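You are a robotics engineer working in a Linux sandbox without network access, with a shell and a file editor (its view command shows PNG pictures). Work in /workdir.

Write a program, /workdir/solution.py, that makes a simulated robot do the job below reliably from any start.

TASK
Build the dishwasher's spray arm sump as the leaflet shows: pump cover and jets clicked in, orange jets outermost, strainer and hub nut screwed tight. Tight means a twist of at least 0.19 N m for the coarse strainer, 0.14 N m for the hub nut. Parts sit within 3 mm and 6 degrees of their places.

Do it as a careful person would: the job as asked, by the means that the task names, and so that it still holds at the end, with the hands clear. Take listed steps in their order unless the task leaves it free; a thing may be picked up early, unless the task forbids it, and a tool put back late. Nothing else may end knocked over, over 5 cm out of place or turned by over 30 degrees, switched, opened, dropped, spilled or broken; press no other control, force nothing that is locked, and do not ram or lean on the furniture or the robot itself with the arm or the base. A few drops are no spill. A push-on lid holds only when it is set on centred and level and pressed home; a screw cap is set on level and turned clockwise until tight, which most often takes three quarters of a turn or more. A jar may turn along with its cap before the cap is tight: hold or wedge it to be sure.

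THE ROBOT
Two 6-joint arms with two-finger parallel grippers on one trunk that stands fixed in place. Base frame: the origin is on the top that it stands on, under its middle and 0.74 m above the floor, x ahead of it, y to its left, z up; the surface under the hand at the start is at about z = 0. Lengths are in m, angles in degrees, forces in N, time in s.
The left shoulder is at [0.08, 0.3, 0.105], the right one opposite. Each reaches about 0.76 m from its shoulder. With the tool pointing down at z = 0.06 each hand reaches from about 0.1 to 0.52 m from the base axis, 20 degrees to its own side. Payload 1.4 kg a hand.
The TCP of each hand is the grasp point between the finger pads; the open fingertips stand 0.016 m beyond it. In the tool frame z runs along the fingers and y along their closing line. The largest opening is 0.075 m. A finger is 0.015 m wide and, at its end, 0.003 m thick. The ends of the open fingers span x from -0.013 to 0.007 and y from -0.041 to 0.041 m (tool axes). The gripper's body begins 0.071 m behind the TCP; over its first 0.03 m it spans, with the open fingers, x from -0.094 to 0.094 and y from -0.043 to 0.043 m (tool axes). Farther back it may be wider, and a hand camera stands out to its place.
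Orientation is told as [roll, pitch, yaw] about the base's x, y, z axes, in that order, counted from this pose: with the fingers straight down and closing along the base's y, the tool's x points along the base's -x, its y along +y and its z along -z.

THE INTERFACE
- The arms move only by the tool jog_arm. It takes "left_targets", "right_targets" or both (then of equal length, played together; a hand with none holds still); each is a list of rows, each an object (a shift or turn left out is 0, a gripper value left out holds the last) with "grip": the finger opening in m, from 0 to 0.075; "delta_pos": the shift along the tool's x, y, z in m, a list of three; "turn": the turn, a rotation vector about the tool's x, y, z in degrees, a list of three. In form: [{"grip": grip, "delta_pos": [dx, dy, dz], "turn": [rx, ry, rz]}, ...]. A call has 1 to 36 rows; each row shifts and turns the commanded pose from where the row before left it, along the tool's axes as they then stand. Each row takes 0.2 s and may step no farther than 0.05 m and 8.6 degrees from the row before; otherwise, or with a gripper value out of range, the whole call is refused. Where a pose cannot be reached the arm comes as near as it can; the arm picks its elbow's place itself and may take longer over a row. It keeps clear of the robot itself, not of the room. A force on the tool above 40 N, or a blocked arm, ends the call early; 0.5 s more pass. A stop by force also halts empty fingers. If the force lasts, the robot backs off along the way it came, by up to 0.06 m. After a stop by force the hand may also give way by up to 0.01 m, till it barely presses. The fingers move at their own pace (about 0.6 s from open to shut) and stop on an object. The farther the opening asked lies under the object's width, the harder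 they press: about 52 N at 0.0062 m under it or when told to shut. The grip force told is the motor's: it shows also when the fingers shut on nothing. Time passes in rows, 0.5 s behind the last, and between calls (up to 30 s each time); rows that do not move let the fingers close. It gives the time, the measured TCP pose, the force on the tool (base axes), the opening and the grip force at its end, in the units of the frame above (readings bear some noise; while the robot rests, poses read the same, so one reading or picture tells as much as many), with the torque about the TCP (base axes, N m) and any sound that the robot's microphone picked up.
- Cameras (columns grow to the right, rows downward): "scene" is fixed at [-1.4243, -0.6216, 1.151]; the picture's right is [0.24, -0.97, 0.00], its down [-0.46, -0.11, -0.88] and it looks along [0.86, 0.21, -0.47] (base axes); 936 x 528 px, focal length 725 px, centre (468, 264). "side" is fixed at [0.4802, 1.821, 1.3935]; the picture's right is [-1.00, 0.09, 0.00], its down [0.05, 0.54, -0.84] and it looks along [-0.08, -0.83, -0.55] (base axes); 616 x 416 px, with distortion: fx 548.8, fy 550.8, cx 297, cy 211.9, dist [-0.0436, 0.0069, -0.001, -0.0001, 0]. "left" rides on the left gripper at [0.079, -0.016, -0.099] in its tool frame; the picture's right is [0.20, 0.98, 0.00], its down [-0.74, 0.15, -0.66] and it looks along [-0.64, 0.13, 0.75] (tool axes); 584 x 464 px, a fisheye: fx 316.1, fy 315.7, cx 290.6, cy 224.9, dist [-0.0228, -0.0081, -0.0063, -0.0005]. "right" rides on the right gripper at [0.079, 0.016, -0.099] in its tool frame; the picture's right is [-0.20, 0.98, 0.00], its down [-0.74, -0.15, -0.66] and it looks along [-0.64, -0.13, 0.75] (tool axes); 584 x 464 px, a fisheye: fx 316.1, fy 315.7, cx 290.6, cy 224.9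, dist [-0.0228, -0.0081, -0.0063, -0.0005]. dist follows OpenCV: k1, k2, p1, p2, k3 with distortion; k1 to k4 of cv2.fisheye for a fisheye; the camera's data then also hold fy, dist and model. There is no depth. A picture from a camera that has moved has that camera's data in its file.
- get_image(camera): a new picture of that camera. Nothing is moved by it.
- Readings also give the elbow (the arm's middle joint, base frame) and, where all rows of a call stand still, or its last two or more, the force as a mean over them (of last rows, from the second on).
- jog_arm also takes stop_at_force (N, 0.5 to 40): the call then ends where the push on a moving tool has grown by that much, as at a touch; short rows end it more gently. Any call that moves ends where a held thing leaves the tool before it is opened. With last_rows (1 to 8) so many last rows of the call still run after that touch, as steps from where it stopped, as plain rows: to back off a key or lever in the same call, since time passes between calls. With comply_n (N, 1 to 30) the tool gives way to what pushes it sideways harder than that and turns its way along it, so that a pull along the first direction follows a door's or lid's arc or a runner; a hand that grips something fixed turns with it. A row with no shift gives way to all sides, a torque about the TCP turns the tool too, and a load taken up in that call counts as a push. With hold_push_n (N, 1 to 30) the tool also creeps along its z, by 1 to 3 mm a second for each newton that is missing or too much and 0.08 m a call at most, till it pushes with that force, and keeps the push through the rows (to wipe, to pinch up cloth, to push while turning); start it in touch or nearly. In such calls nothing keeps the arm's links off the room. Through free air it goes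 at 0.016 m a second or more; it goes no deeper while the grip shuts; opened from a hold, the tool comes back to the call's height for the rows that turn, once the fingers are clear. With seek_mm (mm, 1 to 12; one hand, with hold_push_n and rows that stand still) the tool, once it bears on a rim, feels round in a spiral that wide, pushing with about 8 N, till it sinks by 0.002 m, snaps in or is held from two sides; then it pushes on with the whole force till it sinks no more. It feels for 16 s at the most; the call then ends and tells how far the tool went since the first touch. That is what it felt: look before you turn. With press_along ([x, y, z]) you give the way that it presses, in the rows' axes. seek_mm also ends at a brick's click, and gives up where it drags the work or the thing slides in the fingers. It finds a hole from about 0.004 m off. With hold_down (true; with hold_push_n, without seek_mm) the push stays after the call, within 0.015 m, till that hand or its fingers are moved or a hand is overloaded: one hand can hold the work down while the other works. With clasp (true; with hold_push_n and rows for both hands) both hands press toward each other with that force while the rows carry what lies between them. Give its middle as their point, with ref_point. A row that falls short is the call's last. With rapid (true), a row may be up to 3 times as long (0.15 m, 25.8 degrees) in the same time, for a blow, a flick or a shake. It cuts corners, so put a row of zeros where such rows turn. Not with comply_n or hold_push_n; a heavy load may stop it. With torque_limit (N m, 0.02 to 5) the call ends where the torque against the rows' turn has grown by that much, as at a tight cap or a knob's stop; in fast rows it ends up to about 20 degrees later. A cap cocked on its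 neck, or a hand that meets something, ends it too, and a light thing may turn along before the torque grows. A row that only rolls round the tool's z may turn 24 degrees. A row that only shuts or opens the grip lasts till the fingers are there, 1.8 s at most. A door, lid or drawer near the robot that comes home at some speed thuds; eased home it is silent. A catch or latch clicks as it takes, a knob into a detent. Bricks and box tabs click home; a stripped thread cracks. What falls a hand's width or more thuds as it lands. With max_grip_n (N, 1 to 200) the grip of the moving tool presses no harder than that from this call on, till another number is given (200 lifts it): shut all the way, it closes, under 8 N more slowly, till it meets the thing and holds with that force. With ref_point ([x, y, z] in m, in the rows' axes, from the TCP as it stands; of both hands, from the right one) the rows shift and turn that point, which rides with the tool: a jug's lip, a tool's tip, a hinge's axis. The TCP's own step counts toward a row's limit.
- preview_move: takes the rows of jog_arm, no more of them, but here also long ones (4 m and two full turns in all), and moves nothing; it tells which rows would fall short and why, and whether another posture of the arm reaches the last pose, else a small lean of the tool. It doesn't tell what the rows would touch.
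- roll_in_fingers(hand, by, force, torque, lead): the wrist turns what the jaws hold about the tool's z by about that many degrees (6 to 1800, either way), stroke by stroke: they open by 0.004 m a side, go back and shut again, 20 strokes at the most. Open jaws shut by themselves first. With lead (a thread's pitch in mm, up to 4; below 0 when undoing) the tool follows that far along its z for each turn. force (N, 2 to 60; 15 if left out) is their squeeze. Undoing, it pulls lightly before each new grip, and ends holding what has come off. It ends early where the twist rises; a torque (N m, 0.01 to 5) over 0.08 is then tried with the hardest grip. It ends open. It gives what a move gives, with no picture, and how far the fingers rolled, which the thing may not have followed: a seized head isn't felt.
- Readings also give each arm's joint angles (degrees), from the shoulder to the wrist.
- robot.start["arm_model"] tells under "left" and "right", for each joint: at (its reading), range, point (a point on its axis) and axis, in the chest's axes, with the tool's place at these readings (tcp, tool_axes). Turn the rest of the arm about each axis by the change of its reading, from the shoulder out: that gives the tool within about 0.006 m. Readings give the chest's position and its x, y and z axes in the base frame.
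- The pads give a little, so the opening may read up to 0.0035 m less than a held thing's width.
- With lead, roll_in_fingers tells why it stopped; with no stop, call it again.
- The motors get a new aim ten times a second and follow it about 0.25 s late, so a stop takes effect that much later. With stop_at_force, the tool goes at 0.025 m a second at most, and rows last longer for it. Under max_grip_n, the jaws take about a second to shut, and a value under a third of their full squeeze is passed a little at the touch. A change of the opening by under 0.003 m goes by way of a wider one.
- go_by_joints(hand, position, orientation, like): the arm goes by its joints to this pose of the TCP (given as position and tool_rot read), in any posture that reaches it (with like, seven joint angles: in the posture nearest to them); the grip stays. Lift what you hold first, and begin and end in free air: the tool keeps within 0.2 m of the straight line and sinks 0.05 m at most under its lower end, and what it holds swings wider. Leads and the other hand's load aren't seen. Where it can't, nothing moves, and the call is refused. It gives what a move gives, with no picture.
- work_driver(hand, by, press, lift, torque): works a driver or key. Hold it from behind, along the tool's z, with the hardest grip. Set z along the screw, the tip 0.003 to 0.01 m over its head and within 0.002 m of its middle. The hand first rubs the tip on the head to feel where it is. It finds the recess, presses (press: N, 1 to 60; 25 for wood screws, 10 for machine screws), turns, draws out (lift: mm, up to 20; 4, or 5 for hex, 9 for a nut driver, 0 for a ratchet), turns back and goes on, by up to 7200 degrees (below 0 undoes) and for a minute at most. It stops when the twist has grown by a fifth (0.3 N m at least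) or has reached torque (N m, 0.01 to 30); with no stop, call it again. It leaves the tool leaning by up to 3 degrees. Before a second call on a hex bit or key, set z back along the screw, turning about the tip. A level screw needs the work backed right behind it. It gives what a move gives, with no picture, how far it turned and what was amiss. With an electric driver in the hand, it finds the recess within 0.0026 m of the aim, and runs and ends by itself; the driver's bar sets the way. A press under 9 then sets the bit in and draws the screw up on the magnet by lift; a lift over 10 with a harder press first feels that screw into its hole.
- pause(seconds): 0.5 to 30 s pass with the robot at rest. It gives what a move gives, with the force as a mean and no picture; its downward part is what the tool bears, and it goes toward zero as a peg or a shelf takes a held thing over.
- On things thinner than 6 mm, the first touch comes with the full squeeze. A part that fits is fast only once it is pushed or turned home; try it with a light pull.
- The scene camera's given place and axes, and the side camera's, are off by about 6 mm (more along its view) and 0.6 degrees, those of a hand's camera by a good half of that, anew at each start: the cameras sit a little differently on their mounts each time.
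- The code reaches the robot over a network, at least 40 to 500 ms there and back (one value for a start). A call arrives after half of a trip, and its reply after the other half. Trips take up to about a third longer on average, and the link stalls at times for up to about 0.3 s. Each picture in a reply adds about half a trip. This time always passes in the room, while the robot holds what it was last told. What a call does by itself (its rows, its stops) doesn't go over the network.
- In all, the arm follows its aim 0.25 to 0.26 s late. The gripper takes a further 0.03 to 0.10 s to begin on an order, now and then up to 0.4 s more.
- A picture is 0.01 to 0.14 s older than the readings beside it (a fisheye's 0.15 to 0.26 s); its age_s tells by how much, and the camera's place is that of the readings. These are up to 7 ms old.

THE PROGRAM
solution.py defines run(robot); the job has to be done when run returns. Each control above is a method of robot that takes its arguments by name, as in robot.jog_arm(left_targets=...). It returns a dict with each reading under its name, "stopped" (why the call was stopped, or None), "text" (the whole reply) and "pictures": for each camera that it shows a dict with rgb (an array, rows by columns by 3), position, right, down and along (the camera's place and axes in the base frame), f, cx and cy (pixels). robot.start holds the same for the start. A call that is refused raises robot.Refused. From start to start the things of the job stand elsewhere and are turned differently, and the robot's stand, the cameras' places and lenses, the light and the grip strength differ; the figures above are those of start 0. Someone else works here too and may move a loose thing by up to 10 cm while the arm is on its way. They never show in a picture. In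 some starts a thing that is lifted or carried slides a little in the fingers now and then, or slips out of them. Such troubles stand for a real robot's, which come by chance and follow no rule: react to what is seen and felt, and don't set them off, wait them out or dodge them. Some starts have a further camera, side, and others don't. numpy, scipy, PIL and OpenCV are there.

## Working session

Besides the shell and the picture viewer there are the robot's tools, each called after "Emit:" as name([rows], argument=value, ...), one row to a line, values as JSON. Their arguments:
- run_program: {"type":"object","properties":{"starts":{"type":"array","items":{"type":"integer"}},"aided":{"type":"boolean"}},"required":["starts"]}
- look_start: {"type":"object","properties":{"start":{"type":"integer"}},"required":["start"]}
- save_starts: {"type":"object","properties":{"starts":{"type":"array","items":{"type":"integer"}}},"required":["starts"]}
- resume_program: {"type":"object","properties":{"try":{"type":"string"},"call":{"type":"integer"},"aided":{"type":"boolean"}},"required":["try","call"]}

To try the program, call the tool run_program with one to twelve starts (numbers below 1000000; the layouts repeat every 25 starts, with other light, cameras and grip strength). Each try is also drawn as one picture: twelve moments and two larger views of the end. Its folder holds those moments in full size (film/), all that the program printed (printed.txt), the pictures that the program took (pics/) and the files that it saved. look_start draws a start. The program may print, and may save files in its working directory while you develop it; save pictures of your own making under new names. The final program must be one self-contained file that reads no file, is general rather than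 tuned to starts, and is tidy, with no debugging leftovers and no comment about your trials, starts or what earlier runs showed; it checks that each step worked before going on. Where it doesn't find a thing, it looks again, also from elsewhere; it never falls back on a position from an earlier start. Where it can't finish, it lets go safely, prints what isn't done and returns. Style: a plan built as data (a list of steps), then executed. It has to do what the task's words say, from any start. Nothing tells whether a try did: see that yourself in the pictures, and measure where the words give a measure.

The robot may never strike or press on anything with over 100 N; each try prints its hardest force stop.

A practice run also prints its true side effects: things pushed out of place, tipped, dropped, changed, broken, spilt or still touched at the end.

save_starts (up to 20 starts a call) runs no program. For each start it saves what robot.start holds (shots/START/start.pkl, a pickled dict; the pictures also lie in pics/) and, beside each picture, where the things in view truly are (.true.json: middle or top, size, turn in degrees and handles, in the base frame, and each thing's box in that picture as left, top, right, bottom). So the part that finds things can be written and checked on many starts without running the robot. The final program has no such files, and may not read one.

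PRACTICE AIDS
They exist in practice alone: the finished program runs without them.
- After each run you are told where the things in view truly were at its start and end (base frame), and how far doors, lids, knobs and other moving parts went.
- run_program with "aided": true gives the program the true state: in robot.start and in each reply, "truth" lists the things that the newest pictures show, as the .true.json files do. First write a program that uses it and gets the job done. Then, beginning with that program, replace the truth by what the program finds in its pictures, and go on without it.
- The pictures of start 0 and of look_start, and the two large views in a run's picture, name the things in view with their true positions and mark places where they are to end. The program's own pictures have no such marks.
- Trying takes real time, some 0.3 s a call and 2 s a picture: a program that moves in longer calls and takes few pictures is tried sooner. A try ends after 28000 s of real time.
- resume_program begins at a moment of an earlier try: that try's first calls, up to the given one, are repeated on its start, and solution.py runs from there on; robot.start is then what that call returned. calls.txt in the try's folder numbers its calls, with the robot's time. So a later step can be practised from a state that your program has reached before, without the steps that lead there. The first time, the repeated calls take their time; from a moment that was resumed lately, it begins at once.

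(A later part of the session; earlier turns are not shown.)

```bash
cd /workdir; ls runs | tail -20; wc -l src/*.py dev/*.py; cat dev/lg
```

```text
009_start43
009_start45
009_start47
010_start25
010_start27
011_start25
011_start30
012_start50
012_start52
012_start55
012_start56
012_start57
013_start52
013_start55
013_start56
013_start57
014_start50
014_start55
014_start56
014_start57
   102 src/a_geometry.py
   158 src/b_shapes.py
    69 src/c_gripper.py
   210 src/d_matching.py
    30 src/devlog.py
    71 src/e_chain.py
   270 src/f_arm.py
   121 src/g_parts.py
    39 src/h_room.py
   126 src/i_kinds.py
    84 src/j_bench.py
   129 src/k_hand.py
   192 src/l_job.py
    32 dev/arm1.py
    38 dev/ba0.py
    48 dev/base.py
    31 dev/cam.py
    18 dev/expl.py
    22 dev/fake.py
    19 dev/fing0.py
    32 dev/fing1.py
    79 dev/fit.py
    15 dev/kin1.py
    29 dev/kin2.py
    14 dev/kin3.py
     9 dev/ld.py
     7 dev/loc5.py
    12 dev/mont.py
    44 dev/parts1.py
    21 dev/refit.py
    17 dev/scr1.py
    49 dev/sump1.py
    20 dev/sv.py
    61 dev/t1.py
    26 dev/t2.py
    10 dev/t3.py
    51 dev/t4.py
    22 dev/vw.py
  2327 total
#!/bin/bash
# lg run from-pattern [to-pattern] : compact log
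awk -v a="$2" -v b="${3:-@@@@}" '$0~b&&on&&NR>s{exit} $0~a&&!on{on=1;s=NR} on' /workdir/runs/$1*/dev.txt | grep -vE "^    c[0-9]+ .*lag \[[^]]*\]  $|^  option|^  miss" | sed -e 's/ resid \[[^]]*\]//' -e 's/ lag \[[^]]*\]//' -e 's/ by \[[^]]*\] \[[^]]*\]//' -e 's/moved \[[^]]*\] \[[^]]*\]//' -e 's/\.0\([] ]\)/\1/g' -e 's/  */ /g' | cut -c1-${W:-200}
```

```bash
cd /workdir; cat dev/t4.py; cat src/l_job.py
```

```text
"""mechanics with known first poses"""
import sys;sys.path.insert(0,'/workdir/src')
from l_job import *
import json,glob,os,re,traceback
NAMES={'pump impeller':IMPELLER,'check valve':VALVE,'steel screen':SCREEN,'fine filter':FILTER,'thrust washer':WASHER,'new spray arm':SPRAY_ARM,'pump cover':COVER,'coarse strainer':STRAINER,'hub nut':NUT,'drive jet':ORANGE_JET,'wash jet':BLUE_JET}
J=frame((.4309,-.1597,0))
def oracle(n):
    T={}
    for f in glob.glob(f'/workdir/shots/{n%25}/pics/*.true.json'):
        for t in json.load(open(f))['things']: T[t['name'],tuple(t['centre'])]=t
    out=[Thing(k,J,True) for k in(TUB,JIG,BEHIND)]+[Thing(CUP,frame((.254,-.609,0))),Thing(BOTTLE,frame((.338,-.612,0)))]
    for t in T.values():
        if t['name'] in NAMES:
            k=NAMES[t['name']];out.append(Thing(k,frame(np.array(t['centre'])-k.middle,about(2,t['yaw']))))
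    return out
def park(job):
    a=job.idle_arm;up=a.ladder(a.pose)[3::3]
    a.follow([*up,*a.sweep(up[-1],a.chain.pose(np.array([35,-25,100,88,0,0.])),.04,7)])
def screw_test(job,step):
    arm,bench,hand=job.arm,job.bench,job.hand
    thing=job.fetch(step);job.set_in(step);pivot=thing.pose[:3,3]
    degrees=-hand.stroke(arm.pose[None],bench.pinch,bench.room(),pivot,STROKE)[0];total=0;end=False
    for _ in range(16):
        start=shifted(arm.pose,-Z*.003);b0=bearing(thing.pose[:3,0]);done=0
        while done>degrees and not end:
            st=22.5 if arm.torque[2]<.2 else 3;nxt=max(degrees,done-st)
            ok=arm.follow([turn_about(pivot,Z*x)@start for x in np.linspace(done,nxt,5)[1:]],free=False);done=nxt
            say('   TW cmd',total+done,'got',total+wrap(bearing((arm.pose@bench.hold)[:3,0])-b0+90)-90,'Tz',float(arm.torque[2]),'z',(arm.pose@bench.hold)[2,3]*1000)
            end=arm.torque[2]>1.1 or 'crack' in arm.reply['text'] or not ok
        bench.look();total+=done;hand.let_go()
        bench.sight(thing,bench.look(thing),.001,6,.002)
        say('  AFTER',total,thing.middle*1000)
        if end: break
        degrees,grasp=job.best_stroke(thing,thing.kind.pinches[:2],pivot,STROKE);hand.grasp(thing,*grasp,0)
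    thing.placed=True
Job.screw=screw_test
def run(robot,n=None,first=0,last=99,state=None):
    if n is None: n=int(re.findall(r'start(\d+)',os.getcwd())[-1])
    if n in(50,75): first,last=3,6
    elif n>=55: first=6
    if n in(57,61): PLAN.pop(8)
    job=Job(robot);b=job.bench;a=job.arm
    say('mount',a.find_mount(robot.start['pictures']['right']));b.things+=oracle(n);park(job)
    up=a.ladder(a.pose)[3::3];last_=up[-1];path=list(up)
    for f in(-50,-14):
        G=a.chain.pose(np.array([f,-5,78,90,25,-85.]));a.follow(path+list(a.sweep(last_,G,.04,7)));path=[];last_=G;b.look()
    for step in PLAN[first:last]:
        say('=====',step.action,step.kind.name)
        try: getattr(job,step.action)(step)
        except Trouble as t: say('TROUBLE',str(t));print('trouble',step.kind.name,t);break
        except Exception: say(traceback.format_exc());print(traceback.format_exc()[-600:]);break
from k_hand import *  # DEV


# ---------------------------------------------------------------- the job

class Job:
    ATTEMPTS = 1

    def __init__(self, robot):
        self.robot = robot
        self.arm, self.idle_arm = Arm(robot, "right"), Arm(robot, "left")
        body = Shape().tube(60, 0, 400)
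        for arm in (self.arm, self.idle_arm):
            body.tube(57, 0, 145, arm.chain.base[:2] / MM)
        self.bench = Bench(self.arm, [Thing(Kind("robot", body), np.eye(4), True)])
        self.hand = Hand(self.arm, self.bench)

    def seats(self, step):
        turns = about(2, np.array(step.yaws))
        seats = [self.bench.one(kind).pose @ frame(np.array(at) * MM, turns) for kind, at in step.seat.items()]
        return frame(np.mean(seats, axis=0)[:, :3, 3], seats[0][:, :3, :3])

    def free_seats(self, step, room):
        """The numbers of the yaws at which the part has room above its seat."""
        above = shifted(self.seats(step), Z * step.gates[0] * MM)
        return np.flatnonzero(room.clearance(above, np.vstack(step.kind.pieces)) >= 9)

    def best_grasp(self, thing, step):
        room, options = self.bench.room(thing), []
        seats = shifted(self.seats(step)[self.free_seats(step, room)], Z * step.rest * MM)
        for pinch in thing.kind.pinches:
            here = self.hand.rate(thing.pose @ pinch.tools, pinch, room, 0.015)
            tools, here = pinch.tools[here > 0], here[here > 0]
            if len(tools):
                there = self.hand.rate(seats[:, None] @ tools, pinch, room, step.rise).max(0)
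                score = np.minimum(here, there) + (here + there) / 4
                options.append((score.max(), pinch, tools[score.argmax()]))
                say('  option', pinch.width * 1000, len(tools), (there > 0).sum(), here[score.argmax()], there[score.argmax()])  # DEV
        score, *grasp = max(options, key=lambda option: option[0], default=(0,))
        return grasp if score > 0 else None

    def fetch(self, step):
        thing = next(thing for thing in self.bench.things if thing.kind is step.kind and not thing.placed)
        grasp = self.best_grasp(thing, step)
        if grasp is None:
            raise Trouble("no grasp")
        self.hand.grasp(thing, *grasp)
        self.hand.lift(0.015)
        self.bench.look()
        return thing

    def set_in(self, step):
        """Brings the held part over its seat, lowers it from gate to gate and feels it in."""
        arm, bench, hand = self.arm, self.bench, self.hand
        thing, room = bench.held, bench.room()
        free = self.free_seats(step, room)
        seats = shifted(self.seats(step)[free], Z * step.rest * MM)
        tools = seats @ inverse(bench.hold)
        score = hand.rate(tools, bench.pinch, room, step.rise)
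        if step.torque:
            score += hand.stroke(tools, bench.pinch, room, seats[0, :3, 3], STROKE) / 20
        if score.max() < 0:
            raise Trouble(f"the {thing.kind.name} cannot be set in as it is held")
        chosen = free[score.argmax()]
        within = (step.play * MM / 2, 0.002, 1, 0.4 if step.kind is SCREEN else 6)
        loose = [bench.one(kind) for kind in step.seat if kind is not TUB]
        say('seat', score.max(), 'joints', arm.chain.solve(tools[score.argmax()]))  # DEV

        def tool_at(height):
            return shifted(self.seats(step)[chosen], Z * height * MM) @ inverse(bench.hold)

        def height_now():
            return (arm.pose @ bench.hold - self.seats(step)[chosen])[2, 3] / MM

        def measure():
            view = bench.look(*loose)
            for base in loose:
                bench.sight(base, view, 0.001, 3)
            seat = self.seats(step)[chosen]  # DEV
            say('  seat off', (thing.pose - seat)[:3, 3] / MM, spin_of(thing.pose @ inverse(seat)))  # DEV

        def lower(height):
            if height_now() > height + 14:
                hand.move(tool_at(height + 8), 0.005)
            hand.settle(tool_at(height), bench.hold[:3, 3], within)

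        ladder = arm.ladder(tool_at(step.gates[1]))
        hand.travel(ladder[min(len(ladder) - 1, round((step.gates[0] - step.gates[1]) / 10))])
        measure()
        for gate in step.gates[1:]:
            for _ in range(3):
                lower(gate)
                measure()
                if np.abs(arm.miss(tool_at(gate), bench.hold[:3, 3], within)).max() < 2:
                    break
        for _ in range(3):
            lower(step.entry + 3)
            probe = max(step.entry - 6, step.rest - 3)
            arm.nudge(tool_at(probe), bench.hold[:3, 3], within, free=False)
            say('  probe', probe, 'got', height_now())  # DEV
            if height_now() > max(step.entry - 2.5, step.depth):
                arm.ease()
                measure()  # DEV
                hand.seek(step.push)
                say('  sought', height_now())  # DEV
            if height_now() > step.rest + 5:
                hand.move(tool_at(step.rest + 3), 0.004, free=False)
            arm.nudge(tool_at(step.rest - 2), bench.hold[:3, 3], within, free=False)
            say('  down', height_now())  # DEV
            if step.action == "click":
                arm.lean_on(self.seats(step)[chosen, :3, 3], -Z * step.push)
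            arm.ease()
            measure()
            if height_now() < step.depth:
                return
            hand.move(tool_at(step.gates[-1] + 3), 0.005, free=False)
            measure()
            lower(step.gates[-1])
            measure()
        raise Trouble(f"the {thing.kind.name} does not go in")

    def check_seated(self, thing, step):
        seats = self.seats(step)
        seat = seats[0] if len(seats) == 1 else frame(seats[0, :3, 3], about(2, bearing(thing.pose[:3, 0])))
        thing.pose = seat
        seen = self.bench.sight(thing, self.bench.look(thing), 0.0015, 2, 0.002)
        say('  SEATED' if seen else '  NOT SEEN', (thing.pose - seat)[:3, 3] * 1000)  # DEV
        thing.placed = True

    def insert(self, step):
        thing = self.fetch(step)
        self.set_in(step)
        self.hand.let_go()
        self.check_seated(thing, step)

    def click(self, step):
        self.insert(step)

    def best_stroke(self, thing, pinches, pivot, degrees):
        """The grasp from which a seated part can be turned by the most of so many degrees."""
        room, options = self.bench.room(thing), []
        for pinch in pinches:
            score = self.hand.rate(thing.pose @ pinch.tools, pinch, room)
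            tools, score = pinch.tools[score > 0], score[score > 0]
            if len(tools):
                reach = self.hand.stroke(thing.pose @ tools, pinch, room, pivot, degrees)
                best = (reach + score).argmax()
                options.append((reach[best] + score[best], reach[best], pinch, tools[best]))
        _, reach, *grasp = max(options, key=lambda option: option[0], default=(0, 0))
        if not reach:
            raise Trouble(f"the hand has no room to turn the {thing.kind.name}")
        return reach * np.sign(degrees), grasp

    def screw(self, step):
        arm, bench, hand = self.arm, self.bench, self.hand
        thing = self.fetch(step)
        self.set_in(step)
        pivot = thing.pose[:3, 3]
        degrees = -hand.stroke(arm.pose[None], bench.pinch, bench.room(), pivot, STROKE)[0]
        stops = 0
        for _ in range(10):
            before = bearing(thing.pose[:3, 0])
            done = hand.turn(pivot, degrees, 0.003, torque_limit=step.torque + 0.1)
            bench.look()
            say('  STROKE', degrees, done, wrap(bearing(thing.pose[:3, 0]) - before), thing.pose[:3, 3] * 1000)  # DEV
            hand.let_go()
            stops += not done
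            if stops == 2:
                break
            bench.sight(thing, bench.look(thing), 0.001, 6, 0.002)
            degrees, grasp = self.best_stroke(thing, thing.kind.pinches[:2], pivot, STROKE)
            hand.grasp(thing, *grasp, 0)
        self.check_seated(thing, step)

    def align(self, step):
        """Turns the spray arm into line, by the outermost of its jets."""
        bench, hand = self.bench, self.hand
        thing, seat = bench.one(step.kind), self.seats(step)[0]
        for _ in range(4):
            off = wrap(bearing(seat[:3, 0]) - bearing(thing.pose[:3, 0]), thing.kind.period)
            say('  align', off)  # DEV
            if abs(off) < 2:
                return
            jet = max(bench.jets(), key=lambda jet: np.linalg.norm(jet.middle - thing.middle))
            degrees, grasp = self.best_stroke(jet, jet.kind.pinches, seat[:3, 3], off)
            hand.grasp(jet, *grasp, 0)
            hand.turn(seat[:3, 3], degrees)
            hand.let_go()
            jet.pose, jet.placed = turn_about(seat[:3, 3], -Z * degrees) @ jet.pose, True
            bench.put(thing, turn_about(seat[:3, 3], Z * degrees) @ thing.pose)
            bench.sight(thing, bench.look(), 0.001, 4)
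        raise Trouble(f"the {thing.kind.name} does not stay in line")
```

```bash
cd /workdir; cat src/a_geometry.py src/b_shapes.py src/c_gripper.py
```

```text
"""Builds the dishwasher's spray arm sump as the leaflet shows.

The hand cameras do all the measuring. Each picture is matched with edge models of the sump, its
board and the parts; that tells where the hand truly is, how a part sits in the fingers and how far
it is from its seat. Poses are 4 x 4 matrices, lengths are in m, the models' own sizes in mm.
"""
from collections import namedtuple
from dataclasses import dataclass, field
from functools import lru_cache
from itertools import combinations, product

import cv2
import numpy as np
from scipy.spatial.transform import Rotation

MM = 0.001
X, Y, Z = np.eye(3)


# ---------------------------------------------------------------- geometry

def unit(v):
    v = np.asarray(v, float)
    return v / (np.linalg.norm(v, axis=-1, keepdims=True) + 1e-12)


def spin(rotvec):
    """Rotation matrix of a rotation vector in degrees."""
    return cv2.Rodrigues(np.radians(np.asarray(rotvec, float)))[0]


def spin_of(matrix):
    """Rotation vector in degrees of a rotation matrix."""
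    return Rotation.from_matrix(matrix[:3, :3]).as_rotvec(degrees=True)


def about(axis, degrees):
    """Rotation matrices about the x, y or z axis, told as 0, 1 or 2."""
    angle, first, second = np.radians(degrees), (axis + 1) % 3, (axis + 2) % 3
    matrix = np.zeros(np.shape(angle) + (3, 3))
    matrix[..., axis, axis] = 1
    matrix[..., first, first] = matrix[..., second, second] = np.cos(angle)
    matrix[..., second, first], matrix[..., first, second] = np.sin(angle), -np.sin(angle)
    return matrix


def frame(position=(0, 0, 0), rotation=np.eye(3)):
    batch = np.broadcast_shapes(np.shape(position)[:-1], np.shape(rotation)[:-2])
    pose = np.zeros(batch + (4, 4))
    pose[..., :3, :3], pose[..., :3, 3], pose[..., 3, 3] = rotation, position, 1
    return pose


def inverse(pose):
    return frame(-pose[:3, :3].T @ pose[:3, 3], pose[:3, :3].T)


def carry(pose, points):
    if pose.ndim == 3:
        return np.asarray(points, float) @ pose[:, :3, :3].transpose(0, 2, 1) + pose[:, None, :3, 3]
    return np.asarray(points, float) @ pose[:3, :3].T + pose[:3, 3]


def shifted(pose, by):
    return frame(by) @ pose


def turn_about(pivot, rotvec):
    rotation = spin(rotvec)
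    return frame(pivot - rotation @ pivot, rotation)


def angle_between(a, b):
    return np.degrees(np.arccos(np.clip(unit(a) @ unit(b), -1, 1)))


def swing(a, b):
    """The shortest rotation vector that takes direction a to direction b."""
    return unit(np.cross(a, b)) * angle_between(a, b)


def heading(degrees):
    return about(2, degrees)[..., 0]


def bearing(v):
    return np.degrees(np.arctan2(v[..., 1], v[..., 0]))


def wrap(degrees, period=360):
    return (degrees + period / 2) % period - period / 2


def between(a, b, share):
    """The pose that lies this share of the way from a to b."""
    rotation = spin(share * spin_of(b @ inverse(a))) @ a[:3, :3]
    return frame(a[:3, 3] + share * (b[:3, 3] - a[:3, 3]), rotation)


def gap(a, b):
    """Distance and angle between two poses."""
    return np.linalg.norm(a[:3, 3] - b[:3, 3]), np.linalg.norm(spin_of(b @ inverse(a)))
from a_geometry import *  # DEV


# ---------------------------------------------------------------- edge models

# A paint tells how a surface stands out from what lies behind it, as weights on the logarithms
# of brightness, red over green and green over blue.
LIGHT, DARK = (1, 0, 0), (-1, 0, 0)
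WHITE, BLACK, GREY = (0.8, -0.5, -0.5), (-0.8, -0.4, -0.4), (-0.15, -0.8, -0.8)
RED, GREEN, BLUE = (0, 1, -0.2), (0, -0.8, 0.1), (0, -0.5, -0.5)
YELLOW, ORANGE = (0.1, -0.3, 0.8), (0.1, 0.7, 0.7)
EITHER = (0, 0, 0)

Edges = namedtuple("Edges", "point tangent outward paint")


def join(groups):
    return Edges(*(np.concatenate(column) for column in zip(*groups)))


class Shape:
    """A rigid thing as a camera sees it: sharp edges, round outlines, and solids that hide them."""

    def __init__(self):
        self.sharp = np.zeros((0, 6, 3))
        self.cones, self.tubes, self.boxes = [], [], []

    def add_edge(self, point, tangent, face, other_face, paint, crease):
        """Edge points between two faces. Where both faces show, the crease's paint counts."""
        crease = (np.nan,) * 3 if crease is None else crease
        columns = np.broadcast_arrays(point * MM, tangent, face, other_face, paint, crease)
        self.sharp = np.concatenate([self.sharp, np.stack(columns, axis=1)])

    def circle(self, radius, z, paint, at=(0, 0), faces=((0, 1), (1, 0)), crease=LIGHT):
        """A round edge; its two faces are given by their normals as (radial, upward)."""
        count = int(np.clip(2.6 * radius, 16, 64))
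        ring = heading(np.arange(count) * 360 / count)
        normals = [unit(ring * radial + Z * upward) for radial, upward in faces]
        self.add_edge(ring * radius + [*at, z], np.cross(Z, ring), *normals, paint, crease)
        return self

    def lathe(self, profile, paint, at=(0, 0), bore=0, crease=None):
        """A turned body, by the (radius, z) corners of its outside from the bottom up."""
        corners = np.array([(0, profile[0][1]), *profile, (0, profile[-1][1])], float)
        normals = unit(np.diff(corners, axis=0)[:, ::-1] * [1, -1])
        for (radius, z), below, above in zip(profile, normals, normals[1:]):
            if below[0] * above[1] - below[1] * above[0] > 0.01:
                self.circle(radius, z, paint, at, (above, below), crease)
        for (r0, z0), (r1, z1) in zip(profile, profile[1:]):
            if z1 > z0:
                self.cones.append((np.array([*at, r0, z0, r1, z1]) * MM, paint))
                self.tube(min(r0, r1), z0, z1, at, bore)
        return self

    def hole(self, radius, z, at=(0, 0), paint=LIGHT, crease=LIGHT, up=1):
        return self.circle(radius, z, paint, at, ((0, up), (-1, 0)), crease)

    def line(self, start, end, face, other_face, paint, crease=None, step=6):
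        start, end = np.array(start, float), np.array(end, float)
        count = max(2, int(np.linalg.norm(end - start) / step))
        points = start + np.outer((np.arange(count) + 0.5) / count, end - start)
        self.add_edge(points, unit(end - start), unit(face), unit(other_face), paint, crease)
        return self

    def prism(self, outline, z0, z1, paint, crease=LIGHT, step=6, foot=True):
        """The top and bottom edges of an upright body with an anticlockwise outline."""
        for a, b in zip(outline, [*outline[1:], outline[0]]):
            side = (b[1] - a[1], a[0] - b[0], 0)
            self.line((*a, z1), (*b, z1), Z, side, paint, crease, step)
            if foot:
                self.line((*a, z0), (*b, z0), side, -Z, paint, None, step)
        return self

    def solid(self, low, high):
        self.boxes.append(np.array([low, high]) * MM)
        return self

    def edges(self, eye):
        """The edges that face an eye in the shape's own frame, hidden or not."""
        point, tangent, face, other, paint, crease = self.sharp.transpose(1, 0, 2)
        sight = unit(eye - point)
        shows, other_shows = (face * sight).sum(1) > 0, (other * sight).sum(1) > 0
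        outline = shows != other_shows
        keep = outline | (shows & other_shows & ~np.isnan(crease[:, 0]))
        outward = np.where(outline[:, None], face + other, other - face)
        paint = np.where(outline[:, None], paint, crease)
        groups = [Edges(point[keep], tangent[keep], outward[keep], paint[keep])]
        for (x, y, r0, z0, r1, z1), cone_paint in self.cones:
            offset, slope = eye - [x, y, z0], (r1 - r0) / (z1 - z0)
            cosine = (r0 + slope * offset[2]) / (np.hypot(*offset[:2]) + 1e-9)
            if abs(cosine) >= 1:
                continue
            count = max(1, int((z1 - z0) / 0.0025))
            height = (np.arange(count)[:, None] + 0.5) / count * (z1 - z0)
            for side in (-1, 1):
                out = heading(bearing(offset) + side * np.degrees(np.arccos(cosine)))
                along = Z + slope * out
                points = [x, y, z0] + r0 * out + height * along
                groups.append(Edges(*np.broadcast_arrays(points, unit(along), out, cone_paint)))
        return join(groups)

    def hides(self, points, eye, margin=-0.0004):
        """Which points have one of the solids, grown by the margin, between them and the eye."""
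        sight = eye - points
        sight = np.where(np.abs(sight) < 1e-9, 1e-9, sight)
        hidden = np.zeros(len(points), bool)
        for low, high in self.boxes:
            t0, t1 = (low - margin - points) / sight, (high + margin - points) / sight
            enter, leave = np.minimum(t0, t1).max(1), np.maximum(t0, t1).min(1)
            hidden |= np.maximum(enter, 0) < np.minimum(leave, 1)
        for x, y, bore, radius, z0, z1 in self.tubes:
            ends = (np.array([[z0 - margin], [z1 + margin]]) - points[:, 2]) / sight[:, 2]
            enter, leave = np.maximum(ends.min(0), 0), np.minimum(ends.max(0), 1)
            start, run = points[:, :2] - [x, y], sight[:, :2]
            nearest = np.clip(-(start * run).sum(1) / (run * run).sum(1), enter, leave)
            least, first, last = (np.hypot(*(start + run * t[:, None]).T)
                                  for t in (nearest, enter, leave))
            hidden |= ((enter < leave) & (least < radius + margin)
                       & (np.maximum(first, last) > bore - margin))
        return hidden

    def tube(self, radius, z0, z1, at=(0, 0), bore=0):
        self.tubes.append(np.array([*at, bore, radius, z0, z1]) * MM)
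        return self

    def pieces(self):
        """The corners of each solid."""
        ring = heading(np.arange(16) * 22.5)
        return ([np.array(list(product(*box.T))) for box in self.boxes]
                + [np.vstack([ring * radius + [x, y, z] for z in heights])
                   for x, y, _, radius, *heights in self.tubes])


def rectangle(half_x, half_y, at=(0, 0)):
    return [(at[0] + sx * half_x, at[1] + sy * half_y)
            for sx, sy in ((-1, -1), (1, -1), (1, 1), (-1, 1))]


class Group:
    """Shapes, each at its pose, that are matched as one. Some only hide the others."""

    def __init__(self, members, screens=()):
        self.members, self.all = list(members), [*members, *screens]

    def edges(self, eye):
        groups = []
        for shape, pose in self.members:
            point, tangent, outward, paint = shape.edges(carry(inverse(pose), eye))
            turn = pose[:3, :3].T
            groups.append(Edges(carry(pose, point), tangent @ turn, outward @ turn, paint))
        return join(groups)

    def hides(self, points, eye, margin=-0.0004):
        hidden = np.zeros(len(points), bool)
        for shape, pose in self.all:
            into, left = inverse(pose), ~hidden
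            hidden[left] = shape.hides(carry(into, points[left]), carry(into, eye), margin)
        return hidden
from b_shapes import *  # DEV


# ---------------------------------------------------------------- the gripper, in the tool frame

OPEN, TIP = 0.075, 0.016
FINGER_BACK = [(5.35, 2.8, 16), (5.9, 7.3, -11.4), (6.1, 24.8, -53.5)]
FINGER_FRONT = [(5.35, 0, 16), (5.4, 3.25, -58)]
FINGER_FAR = [(-5.35, 0, 16), (-17.5, 0.1, 3), (-51.9, 2.3, -36)]
FINGER_PIECES = [
    [(5.4, 0, 16), (5.4, 2.8, 16), (-5.4, 0, 16), (-5.4, 2.8, 16), (5.9, 7.3, -11.4),
     (5.4, 1, -11.4), (-17.5, 0, 3), (-30, 1, -11.4), (-30, 7, -11.4)],
    [(5.9, 7.3, -11.4), (5.4, 1, -11.4), (-30, 1, -11.4), (-30, 7, -11.4), (6.1, 25, -53),
     (6, 25.5, -76), (5.4, 3, -76), (-74, 3.5, -60), (-74, 25, -62)],
]
PALM = [(x, y, z) for x in (-90, 9) for y in (-48, 48) for z in (-68, -104)]


def finger_points(points, side, opening):
    return (np.array(points, float) + Y * opening / MM / 2) * [1, side, 1]


def finger_shape(opening):
    shape = Shape()
    for side in (-1, 1):
        back, front, far = (finger_points(points, side, opening)
                            for points in (FINGER_BACK, FINGER_FRONT, FINGER_FAR))
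        pad, slope = (0, -side, -0.06), (-1, 0, 0.7)
        for start, end, face, other, step in (
                (back[0], back[1], X, (0, side, 0.15), 2), (back[1], back[2], X, (0, side, 0.46), 2),
                (front[0], front[1], X, pad, 2), (front[0], back[0], X, Z, 1),
                (front[0], far[0], pad, Z, 1.5), (far[0], far[1], pad, slope, 2),
                (far[1], far[2], pad, slope, 3)):
            shape.line(start, end, face, other, BLACK, None, step)
    return shape


def filled(corners, step):
    """Points, about a step apart, along all lines between the corners of a convex piece."""
    points = np.vstack([np.linspace(a, b, int(np.linalg.norm(b - a) / step) + 2)
                        for a, b in combinations(np.array(corners, float), 2)])
    return points[np.unique(np.rint(points / step), axis=0, return_index=True)[1]]


@lru_cache(None)
def gripper_pieces(opening_mm):
    """Points on the convex pieces of the gripper that its camera sees."""
    pieces = [(finger_points(piece, side, opening_mm * MM), step)
              for side in (-1, 1) for piece, step in zip(FINGER_PIECES, (4, 14))] + [(PALM, 20)]
    return [np.vstack([corners, filled(corners, step)]) * MM for corners, step in pieces]


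@lru_cache(None)
def hand_points(side, opening_mm):
    """Points all over a hand, with its wrist, its camera and the camera's bar."""
    camera = np.array([87, 17 if side == "right" else -17, -109])
    box = camera + 17 * unit(list(product((-1, 0, 1), repeat=3)))
    bar = np.linspace((-44, 0, -102), camera + 7 * Z, 14)
    wrist = [heading(angle) * 32 + (-44, 0, z) for angle in range(0, 360, 45) for z in (-125, -160, -195)]
    return np.vstack([*gripper_pieces(opening_mm), np.vstack([box, bar, wrist]) * MM])


def cover_up(view, pieces, margin=2):
    """Takes convex pieces, given as points in the base frame, out of what the view shows."""
    covered = np.zeros(view.free.shape, np.uint8)
    for points in pieces:
        hull = cv2.convexHull(np.rint(view.project(points)).astype(np.int32))
        cv2.fillConvexPoly(covered, hull, 1)
    view.free &= cv2.dilate(covered, np.ones((2 * margin + 1,) * 2, np.uint8)) == 0
```

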